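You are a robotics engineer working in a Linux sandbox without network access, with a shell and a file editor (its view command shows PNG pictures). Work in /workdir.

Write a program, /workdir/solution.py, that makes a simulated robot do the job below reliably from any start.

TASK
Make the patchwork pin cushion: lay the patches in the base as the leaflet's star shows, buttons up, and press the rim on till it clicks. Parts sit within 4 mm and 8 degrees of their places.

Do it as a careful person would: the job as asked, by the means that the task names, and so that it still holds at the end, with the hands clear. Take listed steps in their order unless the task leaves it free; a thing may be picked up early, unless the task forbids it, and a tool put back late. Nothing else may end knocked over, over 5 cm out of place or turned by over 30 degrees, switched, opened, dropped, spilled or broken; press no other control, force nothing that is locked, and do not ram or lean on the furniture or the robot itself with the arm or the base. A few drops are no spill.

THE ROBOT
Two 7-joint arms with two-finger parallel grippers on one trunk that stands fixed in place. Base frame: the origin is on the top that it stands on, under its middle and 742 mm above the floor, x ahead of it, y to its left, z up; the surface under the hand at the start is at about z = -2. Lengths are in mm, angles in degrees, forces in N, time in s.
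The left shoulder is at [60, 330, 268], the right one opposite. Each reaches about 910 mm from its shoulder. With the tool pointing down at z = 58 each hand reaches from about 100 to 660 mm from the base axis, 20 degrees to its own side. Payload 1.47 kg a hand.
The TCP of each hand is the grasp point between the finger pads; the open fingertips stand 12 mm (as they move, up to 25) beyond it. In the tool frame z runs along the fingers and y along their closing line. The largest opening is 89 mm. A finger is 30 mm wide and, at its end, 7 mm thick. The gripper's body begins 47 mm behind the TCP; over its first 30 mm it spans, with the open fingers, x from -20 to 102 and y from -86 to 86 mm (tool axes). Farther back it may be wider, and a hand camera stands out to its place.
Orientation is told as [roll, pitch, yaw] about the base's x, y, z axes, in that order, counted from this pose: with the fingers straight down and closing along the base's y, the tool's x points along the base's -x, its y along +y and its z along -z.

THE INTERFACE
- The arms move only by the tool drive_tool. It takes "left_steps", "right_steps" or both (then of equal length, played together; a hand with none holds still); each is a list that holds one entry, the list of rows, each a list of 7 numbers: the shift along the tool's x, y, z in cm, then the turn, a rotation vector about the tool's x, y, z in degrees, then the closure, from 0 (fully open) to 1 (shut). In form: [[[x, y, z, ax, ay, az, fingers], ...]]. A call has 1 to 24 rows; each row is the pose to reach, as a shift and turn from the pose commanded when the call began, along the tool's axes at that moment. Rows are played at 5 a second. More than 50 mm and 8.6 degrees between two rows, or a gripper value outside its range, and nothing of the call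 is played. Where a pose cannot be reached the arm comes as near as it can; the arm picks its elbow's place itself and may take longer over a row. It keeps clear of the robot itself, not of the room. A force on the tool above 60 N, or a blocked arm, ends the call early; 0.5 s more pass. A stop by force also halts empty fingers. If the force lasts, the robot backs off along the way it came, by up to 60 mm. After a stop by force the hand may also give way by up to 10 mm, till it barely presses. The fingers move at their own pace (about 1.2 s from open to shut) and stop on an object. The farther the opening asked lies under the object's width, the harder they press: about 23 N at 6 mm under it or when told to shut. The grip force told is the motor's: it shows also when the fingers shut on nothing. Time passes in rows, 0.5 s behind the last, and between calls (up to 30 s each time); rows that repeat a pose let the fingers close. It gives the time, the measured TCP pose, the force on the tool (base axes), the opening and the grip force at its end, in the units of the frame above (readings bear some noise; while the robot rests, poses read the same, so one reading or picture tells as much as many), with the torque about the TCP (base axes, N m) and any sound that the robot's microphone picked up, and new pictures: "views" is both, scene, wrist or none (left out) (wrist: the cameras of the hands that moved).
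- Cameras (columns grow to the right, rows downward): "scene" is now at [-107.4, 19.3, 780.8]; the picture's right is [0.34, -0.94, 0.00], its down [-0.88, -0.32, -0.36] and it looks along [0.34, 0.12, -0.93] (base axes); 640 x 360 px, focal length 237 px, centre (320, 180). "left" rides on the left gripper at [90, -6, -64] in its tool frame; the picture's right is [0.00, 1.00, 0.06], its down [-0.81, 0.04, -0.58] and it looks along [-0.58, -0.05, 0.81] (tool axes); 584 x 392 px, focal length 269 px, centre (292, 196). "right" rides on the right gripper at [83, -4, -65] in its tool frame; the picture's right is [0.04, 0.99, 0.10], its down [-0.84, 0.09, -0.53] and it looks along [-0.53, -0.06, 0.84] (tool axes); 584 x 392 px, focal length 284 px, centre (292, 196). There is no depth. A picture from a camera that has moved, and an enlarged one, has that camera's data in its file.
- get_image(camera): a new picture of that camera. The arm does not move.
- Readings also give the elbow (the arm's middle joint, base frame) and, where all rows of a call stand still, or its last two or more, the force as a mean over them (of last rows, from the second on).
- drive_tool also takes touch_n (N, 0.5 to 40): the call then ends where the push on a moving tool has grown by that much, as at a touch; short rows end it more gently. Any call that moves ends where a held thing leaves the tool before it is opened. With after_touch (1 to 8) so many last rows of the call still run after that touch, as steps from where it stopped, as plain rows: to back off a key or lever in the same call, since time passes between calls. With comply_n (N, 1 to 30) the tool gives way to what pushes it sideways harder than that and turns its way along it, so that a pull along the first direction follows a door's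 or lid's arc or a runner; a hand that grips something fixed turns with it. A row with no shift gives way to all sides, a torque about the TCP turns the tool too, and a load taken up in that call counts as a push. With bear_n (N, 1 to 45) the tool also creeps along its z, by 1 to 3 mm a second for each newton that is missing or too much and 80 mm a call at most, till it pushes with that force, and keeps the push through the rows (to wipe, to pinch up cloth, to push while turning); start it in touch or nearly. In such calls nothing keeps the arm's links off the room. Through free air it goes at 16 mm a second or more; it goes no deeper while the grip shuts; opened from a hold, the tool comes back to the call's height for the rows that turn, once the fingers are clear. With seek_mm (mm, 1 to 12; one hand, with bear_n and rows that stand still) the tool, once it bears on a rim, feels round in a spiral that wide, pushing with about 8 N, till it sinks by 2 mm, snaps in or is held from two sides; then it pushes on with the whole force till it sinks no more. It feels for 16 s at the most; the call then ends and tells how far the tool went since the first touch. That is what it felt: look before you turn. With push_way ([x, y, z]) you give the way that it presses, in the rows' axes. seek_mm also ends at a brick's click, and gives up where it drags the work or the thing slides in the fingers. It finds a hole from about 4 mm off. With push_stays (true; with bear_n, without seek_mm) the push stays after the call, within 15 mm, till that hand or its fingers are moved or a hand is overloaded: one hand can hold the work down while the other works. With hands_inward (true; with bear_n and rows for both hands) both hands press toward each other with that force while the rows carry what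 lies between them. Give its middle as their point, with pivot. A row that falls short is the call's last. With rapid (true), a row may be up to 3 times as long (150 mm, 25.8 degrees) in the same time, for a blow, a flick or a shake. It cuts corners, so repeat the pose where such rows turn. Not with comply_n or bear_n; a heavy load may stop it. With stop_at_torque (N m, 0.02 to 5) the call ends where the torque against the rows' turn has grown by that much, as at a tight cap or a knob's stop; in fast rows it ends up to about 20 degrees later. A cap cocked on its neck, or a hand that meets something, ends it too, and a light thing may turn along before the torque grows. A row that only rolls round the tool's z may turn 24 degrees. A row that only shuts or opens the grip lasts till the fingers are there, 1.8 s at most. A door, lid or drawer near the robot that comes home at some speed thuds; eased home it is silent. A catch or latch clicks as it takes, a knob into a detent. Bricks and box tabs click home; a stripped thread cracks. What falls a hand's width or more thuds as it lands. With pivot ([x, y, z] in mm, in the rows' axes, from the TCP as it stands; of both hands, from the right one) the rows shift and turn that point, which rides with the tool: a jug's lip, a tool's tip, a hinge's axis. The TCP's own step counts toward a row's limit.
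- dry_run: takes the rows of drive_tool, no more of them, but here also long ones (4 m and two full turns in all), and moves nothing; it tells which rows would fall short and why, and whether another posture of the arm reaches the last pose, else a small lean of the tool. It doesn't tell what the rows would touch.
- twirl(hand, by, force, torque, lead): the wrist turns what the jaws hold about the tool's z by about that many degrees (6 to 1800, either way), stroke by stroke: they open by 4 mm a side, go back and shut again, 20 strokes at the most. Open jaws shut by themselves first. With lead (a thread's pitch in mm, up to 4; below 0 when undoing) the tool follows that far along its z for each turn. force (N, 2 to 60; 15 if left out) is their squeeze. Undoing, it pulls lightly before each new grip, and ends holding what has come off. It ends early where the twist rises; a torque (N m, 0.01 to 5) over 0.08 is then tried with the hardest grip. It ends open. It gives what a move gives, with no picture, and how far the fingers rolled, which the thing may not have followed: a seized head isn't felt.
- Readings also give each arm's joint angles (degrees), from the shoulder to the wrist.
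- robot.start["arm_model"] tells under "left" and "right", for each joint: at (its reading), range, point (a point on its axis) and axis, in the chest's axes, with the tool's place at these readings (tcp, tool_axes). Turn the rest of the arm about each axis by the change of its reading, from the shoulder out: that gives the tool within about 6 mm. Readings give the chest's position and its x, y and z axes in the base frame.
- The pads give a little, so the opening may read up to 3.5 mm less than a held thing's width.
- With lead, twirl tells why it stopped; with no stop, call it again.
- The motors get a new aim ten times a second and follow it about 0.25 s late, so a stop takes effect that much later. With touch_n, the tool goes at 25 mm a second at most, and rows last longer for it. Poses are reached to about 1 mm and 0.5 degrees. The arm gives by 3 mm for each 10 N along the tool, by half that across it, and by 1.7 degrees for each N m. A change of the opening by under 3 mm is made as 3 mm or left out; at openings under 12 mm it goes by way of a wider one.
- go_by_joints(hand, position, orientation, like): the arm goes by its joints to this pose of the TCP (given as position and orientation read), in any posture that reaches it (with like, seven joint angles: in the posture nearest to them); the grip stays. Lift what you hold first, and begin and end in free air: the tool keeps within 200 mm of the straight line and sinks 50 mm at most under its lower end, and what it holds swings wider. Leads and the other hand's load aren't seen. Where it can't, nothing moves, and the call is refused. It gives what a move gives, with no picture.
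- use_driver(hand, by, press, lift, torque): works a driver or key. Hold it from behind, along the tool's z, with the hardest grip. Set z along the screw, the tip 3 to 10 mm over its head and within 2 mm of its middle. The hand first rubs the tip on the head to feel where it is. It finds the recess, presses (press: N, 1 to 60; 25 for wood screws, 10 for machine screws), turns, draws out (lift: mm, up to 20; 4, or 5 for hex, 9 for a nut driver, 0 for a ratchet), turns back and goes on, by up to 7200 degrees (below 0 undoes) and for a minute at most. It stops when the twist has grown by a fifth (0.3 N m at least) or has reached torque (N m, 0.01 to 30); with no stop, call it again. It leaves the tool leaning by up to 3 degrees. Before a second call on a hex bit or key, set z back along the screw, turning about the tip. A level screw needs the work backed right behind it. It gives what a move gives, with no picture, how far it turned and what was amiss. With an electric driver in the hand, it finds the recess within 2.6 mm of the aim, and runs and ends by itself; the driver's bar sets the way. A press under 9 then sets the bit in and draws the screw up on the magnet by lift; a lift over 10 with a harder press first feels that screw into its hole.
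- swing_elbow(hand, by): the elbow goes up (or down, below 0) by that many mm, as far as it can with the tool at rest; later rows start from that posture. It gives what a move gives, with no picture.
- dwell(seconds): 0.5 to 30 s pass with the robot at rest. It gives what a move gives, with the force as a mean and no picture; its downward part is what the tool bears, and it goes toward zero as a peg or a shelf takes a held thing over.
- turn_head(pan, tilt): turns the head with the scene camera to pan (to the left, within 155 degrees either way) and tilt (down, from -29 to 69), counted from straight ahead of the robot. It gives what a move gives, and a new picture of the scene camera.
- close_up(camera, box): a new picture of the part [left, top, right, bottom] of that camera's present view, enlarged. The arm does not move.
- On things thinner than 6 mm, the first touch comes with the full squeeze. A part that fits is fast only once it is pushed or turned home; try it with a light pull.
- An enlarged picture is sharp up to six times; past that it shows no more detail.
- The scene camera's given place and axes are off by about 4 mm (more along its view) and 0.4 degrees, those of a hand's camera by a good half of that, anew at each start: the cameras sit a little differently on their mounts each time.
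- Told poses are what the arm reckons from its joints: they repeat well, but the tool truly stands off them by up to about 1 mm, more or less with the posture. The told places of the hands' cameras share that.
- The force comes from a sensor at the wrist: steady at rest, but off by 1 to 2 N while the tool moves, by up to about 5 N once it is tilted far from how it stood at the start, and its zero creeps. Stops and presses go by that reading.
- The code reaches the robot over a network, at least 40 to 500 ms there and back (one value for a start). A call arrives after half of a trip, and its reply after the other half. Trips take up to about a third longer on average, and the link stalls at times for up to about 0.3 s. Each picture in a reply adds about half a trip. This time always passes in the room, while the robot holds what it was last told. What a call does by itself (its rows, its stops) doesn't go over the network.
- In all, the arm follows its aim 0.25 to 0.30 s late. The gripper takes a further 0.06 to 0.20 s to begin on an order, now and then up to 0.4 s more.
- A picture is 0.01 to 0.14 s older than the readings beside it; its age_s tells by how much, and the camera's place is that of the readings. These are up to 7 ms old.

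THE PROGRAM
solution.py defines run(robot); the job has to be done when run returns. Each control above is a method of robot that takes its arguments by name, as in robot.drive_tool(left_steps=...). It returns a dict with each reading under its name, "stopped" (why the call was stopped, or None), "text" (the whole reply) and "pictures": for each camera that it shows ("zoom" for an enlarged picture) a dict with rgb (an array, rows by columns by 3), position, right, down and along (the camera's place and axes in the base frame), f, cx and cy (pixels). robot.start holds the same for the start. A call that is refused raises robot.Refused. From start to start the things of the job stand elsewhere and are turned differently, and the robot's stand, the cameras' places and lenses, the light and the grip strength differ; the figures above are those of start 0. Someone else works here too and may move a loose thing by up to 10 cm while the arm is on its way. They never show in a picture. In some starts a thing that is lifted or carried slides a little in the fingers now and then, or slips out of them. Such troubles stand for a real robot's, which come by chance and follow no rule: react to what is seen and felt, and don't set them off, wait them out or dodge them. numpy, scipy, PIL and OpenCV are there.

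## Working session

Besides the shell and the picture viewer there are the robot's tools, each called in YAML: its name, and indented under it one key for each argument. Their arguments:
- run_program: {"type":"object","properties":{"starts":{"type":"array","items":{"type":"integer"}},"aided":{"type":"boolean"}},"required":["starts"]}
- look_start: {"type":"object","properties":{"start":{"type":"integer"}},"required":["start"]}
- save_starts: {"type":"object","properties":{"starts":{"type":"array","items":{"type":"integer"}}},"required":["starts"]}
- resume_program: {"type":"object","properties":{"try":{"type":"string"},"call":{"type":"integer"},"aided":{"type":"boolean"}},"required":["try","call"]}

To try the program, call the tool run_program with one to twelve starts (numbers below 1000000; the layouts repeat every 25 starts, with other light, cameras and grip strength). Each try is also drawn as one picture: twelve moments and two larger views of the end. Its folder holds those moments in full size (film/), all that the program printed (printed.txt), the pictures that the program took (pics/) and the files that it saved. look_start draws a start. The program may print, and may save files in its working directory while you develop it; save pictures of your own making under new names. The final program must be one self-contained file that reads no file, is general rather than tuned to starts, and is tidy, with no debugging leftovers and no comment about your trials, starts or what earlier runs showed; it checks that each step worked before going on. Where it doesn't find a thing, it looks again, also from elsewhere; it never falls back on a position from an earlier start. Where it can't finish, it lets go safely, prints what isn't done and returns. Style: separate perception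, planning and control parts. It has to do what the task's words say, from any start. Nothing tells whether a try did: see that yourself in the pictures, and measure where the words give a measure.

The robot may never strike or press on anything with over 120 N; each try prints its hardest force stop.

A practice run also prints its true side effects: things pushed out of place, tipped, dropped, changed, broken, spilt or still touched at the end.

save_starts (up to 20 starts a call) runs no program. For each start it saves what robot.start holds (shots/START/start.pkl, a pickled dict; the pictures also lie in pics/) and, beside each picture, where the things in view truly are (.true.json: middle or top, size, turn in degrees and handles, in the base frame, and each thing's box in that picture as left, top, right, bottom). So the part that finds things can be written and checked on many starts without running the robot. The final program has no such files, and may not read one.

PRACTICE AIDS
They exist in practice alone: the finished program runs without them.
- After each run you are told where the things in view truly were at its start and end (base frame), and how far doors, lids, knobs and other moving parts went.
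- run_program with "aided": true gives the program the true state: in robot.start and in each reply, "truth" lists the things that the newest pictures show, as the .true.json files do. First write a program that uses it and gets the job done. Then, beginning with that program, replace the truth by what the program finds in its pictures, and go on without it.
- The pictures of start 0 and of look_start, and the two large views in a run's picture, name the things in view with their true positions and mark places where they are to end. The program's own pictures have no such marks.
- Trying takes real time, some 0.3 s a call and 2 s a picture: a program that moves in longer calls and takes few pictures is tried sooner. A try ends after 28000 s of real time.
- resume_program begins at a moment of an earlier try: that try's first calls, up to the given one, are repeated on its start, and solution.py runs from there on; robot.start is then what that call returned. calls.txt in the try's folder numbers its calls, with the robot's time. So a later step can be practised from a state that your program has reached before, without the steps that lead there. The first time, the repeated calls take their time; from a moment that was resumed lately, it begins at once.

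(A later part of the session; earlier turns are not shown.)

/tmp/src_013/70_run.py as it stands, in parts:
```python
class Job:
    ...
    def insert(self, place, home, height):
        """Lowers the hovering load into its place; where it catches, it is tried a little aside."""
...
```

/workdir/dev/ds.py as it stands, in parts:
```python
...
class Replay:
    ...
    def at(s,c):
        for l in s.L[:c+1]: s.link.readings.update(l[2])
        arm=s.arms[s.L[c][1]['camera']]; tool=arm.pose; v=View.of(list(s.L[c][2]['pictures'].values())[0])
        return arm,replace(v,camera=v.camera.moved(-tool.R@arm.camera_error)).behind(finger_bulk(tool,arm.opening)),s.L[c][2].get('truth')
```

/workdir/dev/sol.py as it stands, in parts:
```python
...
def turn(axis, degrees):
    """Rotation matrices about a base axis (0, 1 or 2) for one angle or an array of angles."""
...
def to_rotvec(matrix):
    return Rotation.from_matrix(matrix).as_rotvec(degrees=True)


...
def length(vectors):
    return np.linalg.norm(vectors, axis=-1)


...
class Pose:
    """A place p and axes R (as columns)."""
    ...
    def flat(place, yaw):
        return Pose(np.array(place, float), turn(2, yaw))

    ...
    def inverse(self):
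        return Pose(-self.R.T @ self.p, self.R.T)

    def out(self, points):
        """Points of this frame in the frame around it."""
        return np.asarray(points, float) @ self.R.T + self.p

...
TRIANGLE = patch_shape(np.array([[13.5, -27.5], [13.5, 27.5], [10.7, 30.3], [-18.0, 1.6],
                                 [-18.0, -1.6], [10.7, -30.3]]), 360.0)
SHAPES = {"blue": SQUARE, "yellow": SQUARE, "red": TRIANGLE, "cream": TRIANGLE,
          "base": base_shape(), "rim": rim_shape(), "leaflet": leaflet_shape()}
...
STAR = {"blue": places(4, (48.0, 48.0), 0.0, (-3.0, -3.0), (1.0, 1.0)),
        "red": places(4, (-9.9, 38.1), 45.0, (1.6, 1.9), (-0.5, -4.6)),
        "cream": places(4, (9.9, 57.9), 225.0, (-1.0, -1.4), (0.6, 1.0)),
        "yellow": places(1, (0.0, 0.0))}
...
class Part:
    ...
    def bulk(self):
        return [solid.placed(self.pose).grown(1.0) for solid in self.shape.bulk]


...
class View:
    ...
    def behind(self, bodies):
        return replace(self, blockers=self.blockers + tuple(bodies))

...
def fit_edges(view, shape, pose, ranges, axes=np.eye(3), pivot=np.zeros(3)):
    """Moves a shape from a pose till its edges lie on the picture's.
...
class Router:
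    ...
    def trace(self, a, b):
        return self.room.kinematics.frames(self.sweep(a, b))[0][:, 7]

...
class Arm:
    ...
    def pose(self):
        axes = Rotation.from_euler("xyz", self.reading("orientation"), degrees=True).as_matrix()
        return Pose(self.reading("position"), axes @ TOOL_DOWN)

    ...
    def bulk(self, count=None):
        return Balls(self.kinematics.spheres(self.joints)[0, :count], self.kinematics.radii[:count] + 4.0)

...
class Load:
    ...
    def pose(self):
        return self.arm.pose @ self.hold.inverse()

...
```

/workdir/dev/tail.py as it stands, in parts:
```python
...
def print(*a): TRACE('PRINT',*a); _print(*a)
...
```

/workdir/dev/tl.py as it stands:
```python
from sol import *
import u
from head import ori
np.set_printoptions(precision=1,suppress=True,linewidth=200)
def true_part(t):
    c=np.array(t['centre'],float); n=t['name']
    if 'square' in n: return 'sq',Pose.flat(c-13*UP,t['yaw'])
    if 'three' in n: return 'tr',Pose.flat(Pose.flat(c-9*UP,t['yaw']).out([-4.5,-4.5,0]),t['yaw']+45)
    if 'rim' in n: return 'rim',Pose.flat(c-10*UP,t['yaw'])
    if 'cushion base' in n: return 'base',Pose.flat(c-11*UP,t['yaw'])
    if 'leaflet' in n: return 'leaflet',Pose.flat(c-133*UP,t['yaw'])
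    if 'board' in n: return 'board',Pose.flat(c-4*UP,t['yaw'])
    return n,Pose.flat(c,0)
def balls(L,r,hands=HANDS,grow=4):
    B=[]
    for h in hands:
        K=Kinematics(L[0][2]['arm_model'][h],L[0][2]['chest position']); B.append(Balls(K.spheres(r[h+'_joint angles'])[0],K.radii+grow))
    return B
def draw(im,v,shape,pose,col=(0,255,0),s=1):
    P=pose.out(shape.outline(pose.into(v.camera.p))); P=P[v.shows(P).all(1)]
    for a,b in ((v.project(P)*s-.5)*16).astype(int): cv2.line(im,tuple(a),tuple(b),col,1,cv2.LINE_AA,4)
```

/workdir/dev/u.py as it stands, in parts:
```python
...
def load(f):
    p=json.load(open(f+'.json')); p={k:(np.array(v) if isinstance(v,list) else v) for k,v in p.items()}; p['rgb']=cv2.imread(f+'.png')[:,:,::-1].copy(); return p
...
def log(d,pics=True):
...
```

View /workdir/dev/m.png

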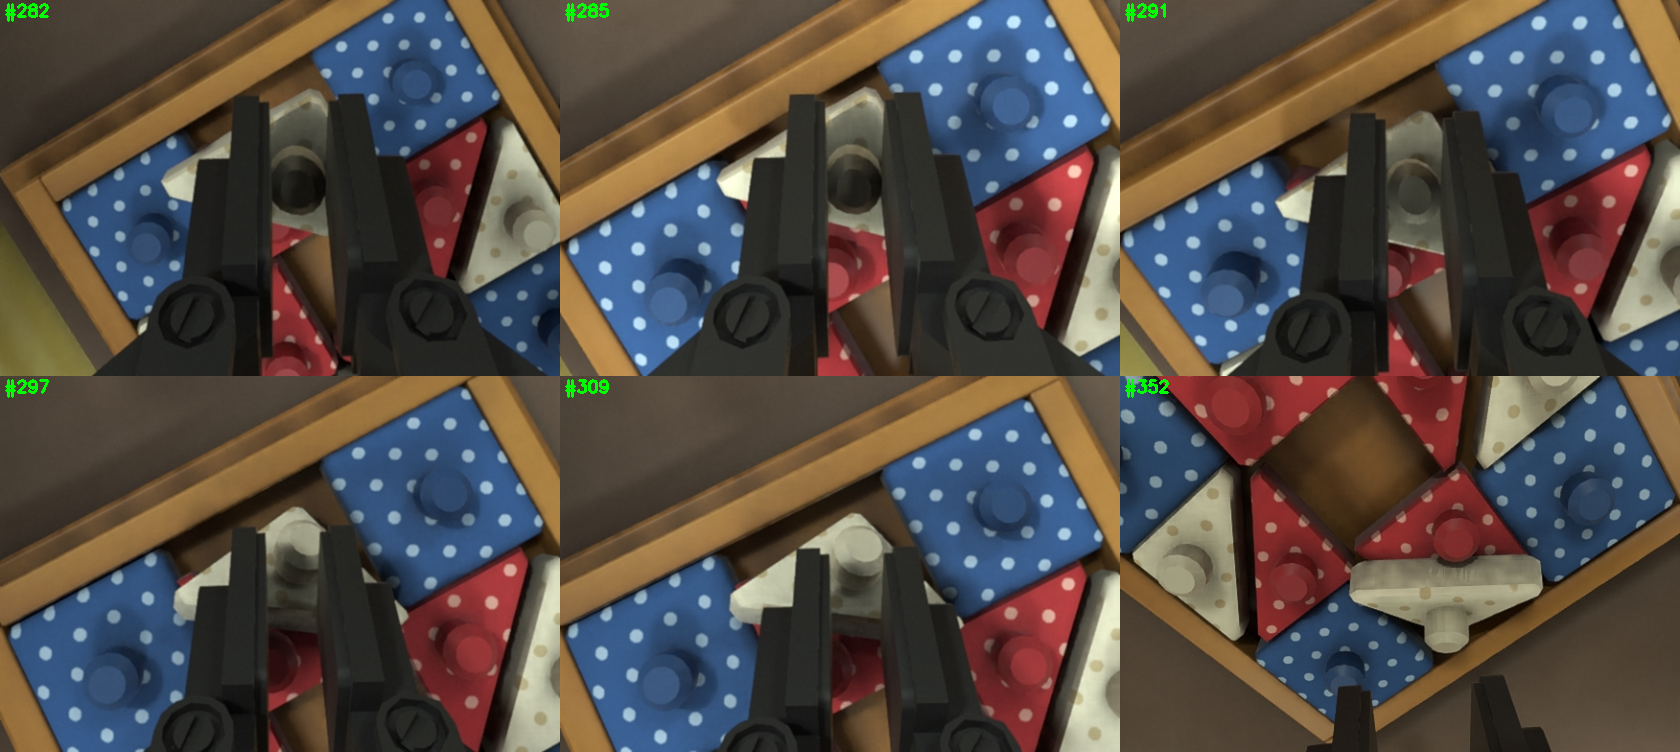

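```bash
cd /workdir && cat > dev/loads.py <<'EOF'
import sys,glob,re; sys.path.insert(0,'/workdir/dev')
from tl import *
N=0;E=[]
for a in sys.argv[1:]:
  for d in sorted(glob.glob('/workdir/runs/'+a+'*')):
    L=u.log(d,False); out=[]
    for l in open(d+'/trace.txt'):
        m=re.match(r'#(\d+) \S+ load fit<(\S+) (\S+) (\S+) y(\S+) t(\S+)> s(\S+)',l)
        if not m: continue
        i=int(m[1]); p=np.array([float(m[k]) for k in(2,3,4)])
        j=next(j for j in range(i,0,-1) if L[j][2].get('truth'))
        t=min([t for t in L[j][2]['truth'] if 'patch' in t['name']],key=lambda t:length(p+[0,0,10]-t['centre']))
        e=p-true_part(t)[1].p; N+=1; E.append([*e,t.get('tilt',0)])
        if t.get('tilt',0)>3 or float(m[6])>3 or abs(e[2])>3 or length(e[:2])>2.6: out.append('%d %s %s true%d fit%.0f s%s'%(i,t['name'][:2],e.round(),t.get('tilt',0),float(m[6]),m[7]))
    if out: print(d[14:],' | '.join(out[:5]))
print(N,np.median(E,0),np.percentile(np.abs(E),95,axis=0))
EOF
python3 dev/loads.py 022 028 039; grep -c "slipped" runs/0{22,28,39}*/printed.txt | grep -v ":0"; for d in runs/028* runs/039*; do grep -E " lower <\S+ \S+ ([4-9]|[1-9][0-9])\." $d/trace.txt | head -2 | sed "s#^#$d #"; done | cut -c1-100
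```

```text
022_start1 111 th [ 1. -1.  0.] true4 fit0 s0.54 | 114 th [ 0. -0.  1.] true4 fit0 s0.53 | 248 th [1. 1. 0.] true4 fit0 s0.50 | 251 th [2. 0. 1.] true4 fit0 s0.53 | 303 sq [-17.  11.  57.] true0 fit2 s0.70
022_start10 137 th [ 1. -0.  1.] true5 fit0 s0.47 | 140 th [ 1. -1.  0.] true5 fit0 s0.50 | 161 th [ 2. -0.  1.] true4 fit0 s0.63 | 164 th [ 2. -0.  1.] true4 fit0 s0.61 | 207 th [-0.  1.  1.] true5 fit0 s0.53
022_start11 143 th [-0.  2.  1.] true4 fit0 s0.62 | 146 th [-0.  0.  0.] true4 fit0 s0.59 | 203 th [ 1. -1. -0.] true4 fit0 s0.42 | 206 th [ 0. -1.  0.] true4 fit0 s0.47 | 222 th [ 1. -1. -0.] true4 fit0 s0.51
022_start12 59 sq [-6. -6. 62.] true0 fit16 s0.37 | 199 th [ 0. -3. -0.] true3 fit0 s0.59 | 306 th [ 1. -3. -1.] true1 fit0 s0.61 | 325 th [ 2. -2. -1.] true4 fit0 s0.54 | 328 th [ 1. -2. -1.] true4 fit0 s0.56
022_start13 136 th [ 2. -2.  1.] true4 fit0 s0.55 | 139 th [-0. -3.  0.] true4 fit0 s0.58 | 177 th [ 3. -0.  1.] true4 fit0 s0.48 | 180 th [ 3. -0.  0.] true4 fit0 s0.50 | 253 th [ 1.  1. -0.] true4 fit0 s0.49
022_start15 136 th [ 0. -1.  0.] true5 fit0 s0.49 | 139 th [ 0. -1.  0.] true5 fit0 s0.49 | 174 th [0. 2. 0.] true4 fit0 s0.54 | 177 th [-0.  2. -0.] true4 fit0 s0.55 | 193 th [-2.  0.  0.] true4 fit0 s0.47
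022_start2 133 th [1. 3. 1.] true3 fit0 s0.64 | 149 th [ 0. -2.  1.] true4 fit0 s0.56 | 152 th [-1. -1.  1.] true4 fit0 s0.53 | 185 th [-1. -0.  1.] true4 fit0 s0.57 | 188 th [-2. -1.  1.] true4 fit0 s0.58
022_start4 116 th [ 0. -2.  0.] true4 fit0 s0.47 | 119 th [ 0. -3.  0.] true4 fit0 s0.53 | 159 th [-3.  3.  2.] true8 fit6 s0.50 | 162 th [-3.  3.  1.] true2 fit0 s0.50 | 181 th [-1. -1.  1.] true5 fit0 s0.53
022_start6 138 th [-2.  1.  0.] true4 fit0 s0.60 | 141 th [-1.  0.  0.] true4 fit0 s0.51 | 163 th [ 2. -0. -0.] true4 fit0 s0.56 | 198 th [-2.  1.  0.] true4 fit0 s0.57 | 201 th [-2.  2. -1.] true4 fit0 s0.57
022_start7 129 th [5. 1. 2.] true7 fit7 s0.66 | 132 th [3. 0. 0.] true2 fit0 s0.61 | 189 th [-2. -0.  1.] true5 fit0 s0.53 | 192 th [-2. -0.  2.] true5 fit0 s0.53 | 431 th [ 0.  1. -0.] true5 fit0 s0.49
022_start8 197 th [-0. -2.  1.] true4 fit0 s0.54 | 200 th [ 0. -2.  2.] true4 fit0 s0.54 | 267 th [-1.  3.  0.] true3 fit0 s0.58 | 288 th [-0.  2. -0.] true4 fit0 s0.66 | 291 th [-1.  3. -0.] true4 fit0 s0.65
022_start9 174 th [ 0.  1. -0.] true4 fit0 s0.56 | 177 th [1. 1. 0.] true4 fit0 s0.57 | 231 th [-1. -0. -1.] true8 fit0 s0.40 | 234 th [ 1.  1. -1.] true8 fit0 s0.48 | 240 th [ 1. -1. -0.] true8 fit0 s0.49
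028_start14 133 th [0. 2. 0.] true5 fit0 s0.48 | 136 th [-0.  2. -0.] true5 fit0 s0.50 | 209 th [-0. -1. -0.] true4 fit0 s0.51 | 212 th [-0. -2. -0.] true4 fit0 s0.53 | 228 th [-2. -0.  1.] true4 fit0 s0.54
028_start16 158 th [-1.  0.  0.] true4 fit0 s0.54 | 161 th [-1.  1.  1.] true4 fit0 s0.53 | 215 th [ 0. -1.  0.] true6 fit0 s0.43 | 218 th [ 1. -1. -0.] true6 fit0 s0.47 | 234 th [2. 2. 2.] true1 fit0 s0.62
028_start17 139 th [-1. -3.  1.] true3 fit0 s0.58 | 203 th [-2.  1.  0.] true6 fit0 s0.50 | 206 th [-2.  1.  0.] true6 fit0 s0.53 | 227 th [0. 0. 0.] true4 fit0 s0.59 | 230 th [ 0. -0. -1.] true4 fit0 s0.61
028_start19 144 th [-1. -1. -2.] true4 fit0 s0.51 | 147 th [ 0. -2. -1.] true4 fit0 s0.57 | 185 th [ 1.  0. -1.] true4 fit0 s0.53 | 188 th [ 1. -1. -0.] true4 fit0 s0.51 | 242 th [0. 2. 1.] true4 fit0 s0.53
028_start20 140 th [-4. -3.  0.] true7 fit8 s0.49 | 143 th [-2. -2. -2.] true2 fit0 s0.53 | 339 sq [-6.  1. 26.] true0 fit0 s0.54
028_start21 118 th [ 1. -2.  0.] true3 fit0 s0.62 | 162 th [3. 0. 0.] true2 fit0 s0.52 | 165 th [ 3.  1. -0.] true2 fit0 s0.55 | 186 th [ 0.  1. -0.] true4 fit0 s0.53 | 189 th [-0. -0. -0.] true4 fit0 s0.55
028_start22 194 th [-6. -4.  5.] true11 fit7 s0.49 | 197 th [-5. -3.  2.] true5 fit0 s0.51 | 203 th [-5. -3.  2.] true5 fit0 s0.56 | 209 th [-6. -3.  2.] true4 fit0 s0.52 | 215 th [-5. -3.  3.] true6 fit0 s0.49
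028_start23 165 th [-1.  1. -0.] true4 fit0 s0.52 | 168 th [-1.  1.  0.] true4 fit0 s0.54 | 208 th [0. 1. 1.] true4 fit0 s0.53 | 227 th [3. 0. 0.] true3 fit0 s0.55 | 308 sq [-7.  2. 26.] true0 fit0 s0.65
028_start24 170 th [ 2. -1.  1.] true4 fit0 s0.52 | 173 th [ 1. -2.  1.] true4 fit0 s0.56 | 189 th [4. 0. 1.] true4 fit0 s0.55 | 192 th [4. 0. 1.] true4 fit0 s0.55 | 241 th [-1.  2.  1.] true4 fit0 s0.50
028_start5 146 th [3. 3. 1.] true5 fit6 s0.55 | 149 th [ 3.  3. -0.] true3 fit0 s0.58 | 222 th [-7. -2.  3.] true13 fit13 s0.58 | 225 th [-6. -1.  2.] true2 fit0 s0.60 | 291 th [-0. -7.  3.] true7 fit7 s0.65
028_start7 172 th [-3. -0.  1.] true6 fit0 s0.53 | 175 th [-3. -0.  1.] true6 fit0 s0.51 | 313 sq [-0. -7. 26.] true0 fit0 s0.68 | 326 sq [-1. -7. 27.] true0 fit0 s0.67 | 339 sq [-1. -7. 26.] true0 fit0 s0.66
039_start100 223 th [0. 1. 0.] true4 fit0 s0.64 | 226 th [ 0. -0.  0.] true4 fit0 s0.63 | 263 th [2. 1. 0.] true2 fit0 s0.62 | 266 th [ 3. -0.  0.] true2 fit0 s0.65
039_start101 183 th [-0.  2.  0.] true5 fit0 s0.51 | 186 th [ 0.  3. -0.] true5 fit0 s0.52 | 203 th [-2. -0.  0.] true5 fit0 s0.51 | 206 th [-2.  0.  1.] true5 fit0 s0.57
039_start102 199 th [-3. -1. -1.] true8 fit0 s0.44 | 202 th [-4.  2. -3.] true8 fit7 s0.53 | 219 th [ 1. -5.  0.] true10 fit11 s0.57 | 222 th [ 0. -4. -2.] true1 fit0 s0.60 | 228 th [ 1. -3. -2.] true1 fit0 s0.61
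039_start104 171 th [-0.  2.  0.] true4 fit0 s0.45 | 174 th [-0.  2.  0.] true4 fit0 s0.50 | 194 th [-1.  0.  0.] true6 fit0 s0.51 | 197 th [-2. -0.  1.] true6 fit0 s0.54 | 219 th [0. 2. 0.] true4 fit0 s0.49
039_start106 221 th [-2. -2.  0.] true3 fit0 s0.54 | 261 th [-2.  1.  0.] true4 fit0 s0.57 | 264 th [-1.  1.  1.] true4 fit0 s0.62
039_start108 220 th [-2.  2.  1.] true2 fit0 s0.62 | 223 th [-1.  3.  2.] true2 fit0 s0.60 | 245 th [ 1.  1. -1.] true4 fit0 s0.47 | 248 th [ 1.  1. -1.] true4 fit0 s0.49 | 254 th [-2.  3.  1.] true6 fit6 s0.62
039_start109 33 sq [2. 1. 3.] true0 fit0 s0.48 | 130 th [ 1.  1. -1.] true4 fit0 s0.55 | 133 th [ 1.  1. -1.] true4 fit0 s0.54 | 218 th [ 1. -1. -0.] true4 fit0 s0.49 | 221 th [ 2. -0. -0.] true4 fit0 s0.52
039_start110 168 th [ 2. -3.  2.] true1 fit0 s0.67 | 171 th [ 1. -3.  0.] true1 fit0 s0.69 | 188 th [ 0. -1. -1.] true5 fit0 s0.53 | 191 th [ 0. -1. -2.] true5 fit0 s0.49 | 234 th [-2.  3.  2.] true3 fit0 s0.59
039_start111 216 th [-2. -1.  0.] true3 fit0 s0.60 | 219 th [-2. -2. -0.] true3 fit0 s0.60 | 323 th [-1.  2. -1.] true4 fit0 s0.54 | 326 th [-2.  2. -0.] true4 fit0 s0.55
039_start118 144 th [-2. -0.  1.] true7 fit0 s0.50 | 147 th [-2.  0.  1.] true7 fit0 s0.57 | 165 th [0. 1. 1.] true4 fit0 s0.52 | 168 th [1. 2. 1.] true4 fit0 s0.53 | 232 th [-1. -1.  1.] true5 fit0 s0.56
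039_start124 237 th [-1.  1.  0.] true4 fit0 s0.60 | 240 th [-2.  2. -0.] true4 fit0 s0.60
1204 [ 0.  -0.1  0.2  2. ] [ 4.   4.7 25.7  6. ]
runs/022_start11/printed.txt:2
runs/022_start12/printed.txt:3
runs/028_start16/printed.txt:2
runs/028_start22/printed.txt:1
runs/028_start24/printed.txt:1
runs/028_start5/printed.txt:1
runs/039_start104/printed.txt:1
runs/039_start106/printed.txt:1
runs/028_start14 #313 566s lower <0.4 -1.1 5.5 y-0.0 t0.4> [1.2 1.2 0. ]
runs/028_start14 #318 576s lower <-0.1 1.2 4.3 y-0.2 t0.5> [0.4 0.8 0.2]
runs/028_start16 #338 605s lower <-0.0 -0.7 5.4 y0.0 t0.2> [-3.1  1.2  1.3]
runs/028_start16 #351 629s lower <-0.6 -0.1 6.5 y-0.2 t0.6> [-0.3  0.7  0. ]
runs/028_start19 #267 501s lower <0.2 -0.0 11.1 y0.1 t0.1> [ 0.1 -0.5  0.1]
runs/028_start21 #330 505s lower <-0.4 -0.6 4.8 y-0.3 t0.1> [ 1.4  2.8 -2.2]
runs/028_start22 #200 324s lower <1.0 -0.0 11.0 y0.1 t0.2> [-1.8  0.   0. ]
runs/028_start22 #206 329s lower <-0.1 -0.0 14.6 y-0.0 t0.1> [-1.  -0.2  0.3]
runs/028_start23 #314 489s lower <1.2 -0.5 4.8 y-0.1 t0.2> [1.2 2.6 0.4]
runs/028_start5 #288 457s lower <-0.5 -0.3 9.2 y0.1 t0.1> [ 0.1 -0.9  0.3]
runs/028_start5 #294 464s lower <1.7 -0.2 8.7 y0.1 t0.2> [ 0.4 -1.2  0.7]
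runs/028_start7 #319 606s lower <-0.3 -0.2 6.3 y-0.3 t0.3> [-0.5  0.1 -0.3]
runs/028_start7 #332 631s lower <-0.3 0.5 5.2 y-0.1 t0.2> [-2.5  2.4  0.5]
runs/039_start100 #346 588s lower <-0.1 0.7 5.4 y-0.1 t0.4> [0.2 0.3 0.9]
runs/039_start102 #225 374s lower <0.6 0.4 9.6 y-0.2 t0.1> [-0.4 -0.4 -0.1]
runs/039_start102 #231 381s lower <-0.5 0.2 10.8 y0.2 t0.1> [-0.1 -0.2  0.1]
runs/039_start104 #288 457s lower <-1.0 0.1 11.8 y-0.1 t0.2> [0.5 1.2 1.3]
runs/039_start104 #294 463s lower <-0.5 -0.8 19.9 y0.1 t0.4> [0.9 0.7 1.6]
runs/039_start108 #251 455s lower <-0.4 -0.4 10.1 y-0.1 t0.0> [0.2 0.3 0.4]
runs/039_start108 #257 463s lower <0.7 -0.0 8.3 y0.4 t0.3> [0.5 0.1 0.6]
```

```bash
cd /workdir && cat > /tmp/mk.py <<'EOF'
import sys,re; sys.path.insert(0,'/workdir/dev')
from ds import *
D=[]
for d in sorted(glob.glob('/workdir/runs/028*')+glob.glob('/workdir/runs/039*')):
    R=Replay(d[14:]); L=R.L; hold=None
    for l in R.T:
        m=re.match(r'#(\d+) \S+ inspect (\S+)',l)
        if m: kind=m[2]
        m=re.match(r'#(\d+) \S+ gripped \S+ \S+ <(\S+) (\S+) (\S+) y(\S+) t(\S+)>',l)
        if m:
            n,kw,r=L[int(m[1])]; h='left' if 'left_steps' in kw else 'right'
            tool=Pose(np.array(r[h+'_position']),ori(r[h+'_orientation'])); hold=Pose.flat([float(m[k]) for k in(2,3,4)],float(m[5])).inverse()@tool; cnt=0; op=r[h+'_opening']
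        m=re.match(r'#(\d+) \S+ load fit',l)
        if m and kind in STAR and cnt<1:
            cnt+=1; i=int(m[1]); arm,v,tr=R.at(i); v=v.behind([arm.bulk(11)]); p=arm.pose@hold.inverse()
            t=min([t for t in tr if 'patch' in t['name']],key=lambda t:length(p.p+[0,0,10]-t['centre']))
            D.append((d[14:],i,kind,v,arm.pose,hold,t,op))
pickle.dump(D,open('/tmp/loads.pkl','wb')); print(len(D))
EOF
python3 /tmp/mk.py; cat > /tmp/a.py <<'EOF'
import sys,re; sys.path.insert(0,'/workdir/dev')
from ds import *
D=pickle.load(open('/tmp/loads.pkl','rb')); E=[];ES=[]
for d,i,kind,v,tool,hold,t,op in D:
    S=SHAPES[kind]; p=tool@hold.inverse(); level=turn(2,tool.yaw); c=(6.36,0,9) if S is TRIANGLE else (0,0,13)
    B=fit_edges(v,S,p,(5,1.5,0,0,0,8),level)
    C=fit_edges(v,S,p,(2,1.5,0,0,14,8),level,np.array([0,0,19.]))
    err=lambda q:(level.T@(q.out(c)-t['centre']))[:2]
    tl=lambda q:to_rotvec(level.T@q.R@p.R.T@level)[1]
    e=[err(p),err(B.pose),err(C.pose)]; (E if S is TRIANGLE else ES).append(e)
    if t['tilt']>=7 or max(map(length,e))>3.6: print(d,i,kind,'p%d'%round(180-tool.tilt),'hy%d'%hold.yaw,op,'true',t['tilt'],*e,'B%.2f C%.2f tilt %.0f'%(B.score,C.score,tl(C.pose)))
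for X in(E,ES): print(np.mean(X,0).ravel(),np.std(X,0).ravel())
EOF
python3 /tmp/a.py
```

```text
288
028_start20 140 red p12 hy179 10.8 true 7 [-3.1  1.5] [-2.6  0.5] [-4.5  3.2] B0.39 C0.50 tilt 8
028_start22 194 red p0 hy179 10.8 true 11 [-1.7  0.8] [-0.8  0.7] [-3.4  1. ] B0.36 C0.46 tilt 10
028_start24 189 red p12 hy179 12.3 true 4 [-1.1  1.7] [-2.1  2.6] [-3.3  2.2] B0.55 C0.59 tilt 4
028_start5 222 cream p0 hy179 12.2 true 13 [2.6 1.9] [8.3 2.1] [4.1 0.8] B0.22 C0.29 tilt 6
028_start7 172 red p1 hy164 12.0 true 6 [-3.2  0.8] [-2.9  0.9] [-3.6  1.4] B0.53 C0.68 tilt 5
039_start102 199 red p0 hy-164 10.9 true 8 [-2.6  0.6] [-2.7  0.1] [-2.7 -0.6] B0.43 C0.52 tilt 6
039_start102 219 cream p0 hy-179 10.9 true 10 [-1.3  0.8] [0.5 1.5] [-2.4  1.7] B0.44 C0.56 tilt 12
039_start110 234 cream p0 hy-179 11.8 true 3 [-3.  -0.6] [-3.8  0.3] [-4.3  0.1] B0.59 C0.60 tilt 2
039_start118 144 red p0 hy-179 11.6 true 7 [-1.4  1.1] [-1.4  0.4] [-2.2  0.5] B0.50 C0.60 tilt 5
[-1.2  0.2 -1.   0.5 -1.7  0.5] [1.  0.6 1.2 0.8 1.1 0.8]
[-0.2  0.1 -0.3  0.  -0.2  0. ] [0.8 0.6 0.6 0.5 0.6 0.5]
```

```bash
cd /workdir && cat src/20_view.py; sed -n '1,/^def leaflet_sightings/p' src/24_find.py; sed -n '/^class Solid/,/^class Balls/p' src/12_solid.py | grep -E "^class|def |\"\"\""; grep -A8 "^def hidden" src/12_solid.py
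```

```text
# ---------------------------------------------------------------------------------------------
# Perception
# ---------------------------------------------------------------------------------------------

@dataclass(frozen=True, eq=False)
class View:
    """A picture, its camera, and the bodies known to stand in its way."""
    rgb: np.ndarray
    camera: Pose
    f: float
    centre: np.ndarray
    blockers: tuple = ()

    @staticmethod
    def of(picture):
        axes = np.column_stack([picture[name] for name in ("right", "down", "along")])
        return View(np.asarray(picture["rgb"], np.float32),
                    Pose(np.asarray(picture["position"], float), axes),
                    float(picture["f"]), np.array([picture["cx"], picture["cy"]], float))

    @property
    def size(self):
        return np.array(self.rgb.shape[1::-1], float)

    def behind(self, bodies):
        return replace(self, blockers=self.blockers + tuple(bodies))

    def project(self, points):
        local = self.camera.into(points)
        return self.centre + self.f * local[..., :2] / np.maximum(local[..., 2:], 1.0)

    def shows(self, points):
        pixels = self.project(points)
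        inside = ((pixels > 2.0) & (pixels < self.size - 2.0)).all(axis=-1)
        return inside & ~hidden(points, self.camera.p, self.blockers)

    def pixel_size(self, points):
        return np.maximum(self.camera.into(points)[..., 2], 1.0) / self.f

    def cells(self, pixels):
        """The rows and columns in which pixel positions lie."""
        columns, rows = np.moveaxis(np.clip(pixels, 0, self.size - 1).astype(int), -1, 0)
        return rows, columns

    def sample(self, pixels):
        grid = np.clip(pixels - 0.5, -1e4, 1e4).astype(np.float32).reshape(len(pixels), -1, 2)
        colours = cv2.remap(self.rgb, grid, None, cv2.INTER_LINEAR, borderMode=cv2.BORDER_REPLICATE)
        return colours.reshape(pixels.shape[:-1] + (3,))

    def colour(self, points):
        """The usual colour at those of the points that are in sight."""
        shown = points[self.shows(points)]
        return np.median(self.sample(self.project(shown)), axis=0) if len(shown) else np.zeros(3)

    def box(self, points):
        """The part of the picture that holds these points."""
        pixels = self.project(points).reshape(-1, 2)
        low = np.clip(np.floor(pixels.min(axis=0)), 0, self.size - 40)
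        high = np.clip(np.ceil(pixels.max(axis=0)), low + 40, self.size)
        return [int(v) for v in (*low, *high)]


EDGE_BINS = 24
LIKELY = 0.66  # the score from which a sighting counts
CERTAIN = 2.0  # the score of a part that a hand has measured
TABLE = ((-160.0, 1040.0), (-720.0, 720.0))  # where on the top parts are looked for


def level_grid(xs, ys, step, z):
    rows, columns = np.meshgrid(np.arange(*xs, step), np.arange(*ys, step), indexing="ij")
    return np.stack([rows, columns, np.full_like(rows, z)], axis=-1)


def edge_maps(image, run):
    """For each of EDGE_BINS directions, how well a straight edge `run` pixels long shows (0 to 1).

    Directions count from the array's first axis towards its second.
    """
    half = int(run / 2) + 3
    rows, columns = np.mgrid[-half:half + 1, -half:half + 1]
    level = cv2.blur(length(image), (2 * half + 1,) * 2) + 60.0
    maps = []
    for c, s, _ in direction(np.arange(EDGE_BINS) * 180.0 / EDGE_BINS):
        along, across = rows * c + columns * s, columns * c - rows * s
        kernel = across * np.exp(-0.6 * across ** 2) * np.clip(run / 2 + 0.5 - np.abs(along), 0, 1)
        maps.append(length(cv2.filter2D(image, -1, kernel / np.abs(kernel).sum())))
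    maps = np.array(maps)
    return maps / (maps + 0.015 * level + np.roll(maps, EDGE_BINS // 2, axis=0))


def widened(edges):
    return cv2.blur(cv2.dilate(edges, np.ones((3, 3))), (3, 3))


def edge_bin(vectors):
    angles = np.arctan2(vectors[..., 1], vectors[..., 0])
    return np.rint(angles / np.pi * EDGE_BINS).astype(int) % EDGE_BINS


class PlanView:
    """A view redrawn from above on the level z, with its straight edges."""

    STEP = 1.5

    def __init__(self, view, z, xs, ys):
        self.points = level_grid(xs, ys, self.STEP, z)
        coarse = view.shows(self.points[::3, ::3]).astype(np.uint8)
        self.shown = cv2.resize(coarse, self.points.shape[1::-1]) > 0
        shrink = self.STEP / np.median(view.pixel_size(self.points))
        smooth = replace(view, rgb=cv2.GaussianBlur(view.rgb, (0, 0), np.clip(0.35 * shrink, 0.3, 3)))
        self.rgb = smooth.sample(view.project(self.points))
        maps = np.where(self.shown, edge_maps(self.rgb, 20.0 / self.STEP), np.float32(0.4))
        self.edges = [widened(m) for m in maps]

    def sightings(self, shape, least, most):
        """The poses at which a shape's top outline is best matched."""
        pad = int(shape.radius / self.STEP) + 2
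        edges = [np.log(np.pad(m, pad, constant_values=0.4) + 0.01) for m in self.edges]
        rows, columns = self.shown.shape
        yaws = np.arange(0.0, shape.period, 7.5 if shape.radius < 50 else 2.5)
        merits = np.zeros((len(yaws), rows, columns), np.float32)
        for merit, yaw in zip(merits, yaws):
            pieces = shape.plan @ turn(2, yaw).T
            spots = np.rint(pieces.mean(axis=1) / self.STEP).astype(int) + pad
            for (i, j, _), k in zip(spots, edge_bin(pieces[:, 1] - pieces[:, 0])):
                merit += edges[k][i:i + rows, j:j + columns]
        scores = np.exp(merits.max(axis=0) / len(shape.plan)) * self.shown
        peaks = np.argwhere((scores > least) & (scores == ndimage.maximum_filter(scores, 9)))
        peaks = sorted(map(tuple, peaks), key=lambda peak: -scores[peak])[:most]
        return [Fit(Pose.flat(self.points[i, j], yaws[merits[:, i, j].argmax()])
                    .raised(-shape.plan[0, 0, 2]), float(scores[i, j]), 1.0) for i, j in peaks]


def has_colour(kind, rgb):
    red, green, blue = np.moveaxis(rgb, -1, 0)
    if kind == "blue":
        return (blue > 1.15 * red) & (blue > 1.1 * green)
    if kind == "red":
        return (green < 0.52 * red) & (blue < 0.65 * red)
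    if kind == "yellow":
        return (green > 0.58 * red) & (green < 1.05 * red) & (blue < 0.56 * green)
    if kind == "cream":
        return (green > 0.74 * red) & (green < 1.2 * red) & (blue > 0.62 * green) & (blue < 1.12 * red)
    return (green > 0.45 * red) & (green < 0.88 * red) & (blue < 0.68 * red) & (blue < green)


def colour_share(view, kind, pose):
    """The share of a part's visible face that has the colour of its kind."""
    face = pose.out(SHAPES[kind].face)
    face = face[view.shows(face)]
    return float(has_colour(kind, view.sample(view.project(face))).mean()) if len(face) else 0.0


def rate_patch(view, kind, sighting):
    """A patch of this kind at a sighting, scored by its outline and colour."""
    fit = fit_edges(view, SHAPES[kind], sighting.pose, (4, 4, 0, 0, 0, 6))
    score = (0.55 * sighting.score + 0.65 * fit.score) * np.sqrt(fit.seen)
    score *= min(1.0, colour_share(view, kind, fit.pose) / 0.7)
    return Part(kind, fit.pose, float(score - (cream_doubt(view, fit.pose) if kind == "cream" else 0.0)))


def cream_doubt(view, pose):
    """Much has cream's hue; a patch is also paler than its ground, which is plain, and like its button."""
    face = view.colour(pose.out(TRIANGLE.face)) + 1.0
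    button = view.sample(view.project(pose.out([BUTTON_TOP * UP])))[0]
    ground = view.sample(view.project(pose.out(at_height(circle(42.0, 48), 0.0)))) + 1.0
    roughness = np.median(length(ground - np.roll(ground, 3, axis=0)) / length(ground))
    doubts = (roughness - 0.04, length(button - face) / length(face) - 0.08,
              1.0 - face[2] / np.percentile(ground[:, 2], 60))
    return np.clip(doubts, 0.0, 0.12).sum()


def rate_frame(view, kind, sighting):
    """The base or the rim at a sighting; in the rim's middle the greyer ground shows through."""
    shape = SHAPES[kind]
    fit = fit_edges(view, shape, sighting.pose, (6, 6, 10, 0, 0, 2))
    wood = view.colour(fit.pose.out(shape.face)) + 5.0
    middle = view.sample(view.project(fit.pose.out(0.5 * shape.face))) + 5.0
    greyer = middle[:, 2] / middle[:, 0] > 1.12 * wood[2] / wood[0]
    hollow = (greyer & ~has_colour("blue", middle)).mean()
    fitting = hollow if kind == "rim" else 1.0 - hollow
    return Part(kind, fit.pose, float(fit.score * np.sqrt(fit.seen) + 0.28 * fitting))


def find_parts(view, kinds, z, area, least=LIKELY):
    """All likely parts of these kinds that lie at about the height z among the points `area`."""
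    spans = [(area[:, axis].min() - 30.0, area[:, axis].max() + 30.0) for axis in (0, 1)]
    plan = PlanView(view, z + PATCH_TOP, *spans)
    parts = []
    for kind in kinds:
        rate, most = (rate_patch, 25) if kind in STAR else (rate_frame, 3)
        parts += [rate(view, kind, sighting) for sighting in plan.sightings(SHAPES[kind], 0.55, most)
                  if colour_share(view, kind, sighting.pose) > 0.4]
    return distinct([part for part in parts if part.score > least])


def overlap(a, b):
    """Whether two sightings can only be one and the same thing."""
    if (a.kind in STAR) != (b.kind in STAR):
        return False
    return apart(a.pose.p, b.pose.p) < a.shape.core + b.shape.core


def distinct(parts):
    kept = []
    for part in sorted(parts, key=lambda part: -part.score):
        if not any(overlap(part, other) for other in kept):
            kept.append(part)
    return kept


def leaflet_sightings(view, places):
class Solid:
    """A convex body: the points x with normals @ x <= reach."""
    def around(points):
    def box(xs, ys, zs):
    def placed(self, pose):
    def grown(self, by):
    def holds(self, points):
    def hides(self, points, eye):
        """Which points have this body between them and the eye."""
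class Balls:
def hidden(points, eye, bodies):
    covered = np.zeros(np.shape(points - eye)[:-1], bool)
    for body in bodies:
        covered |= body.hides(points, eye)
    return covered


def cut_line(a, b, pitch, trim=0.0):
    """A line as an array (n, 2, 3) of short pieces, leaving out `trim` at both ends."""
```

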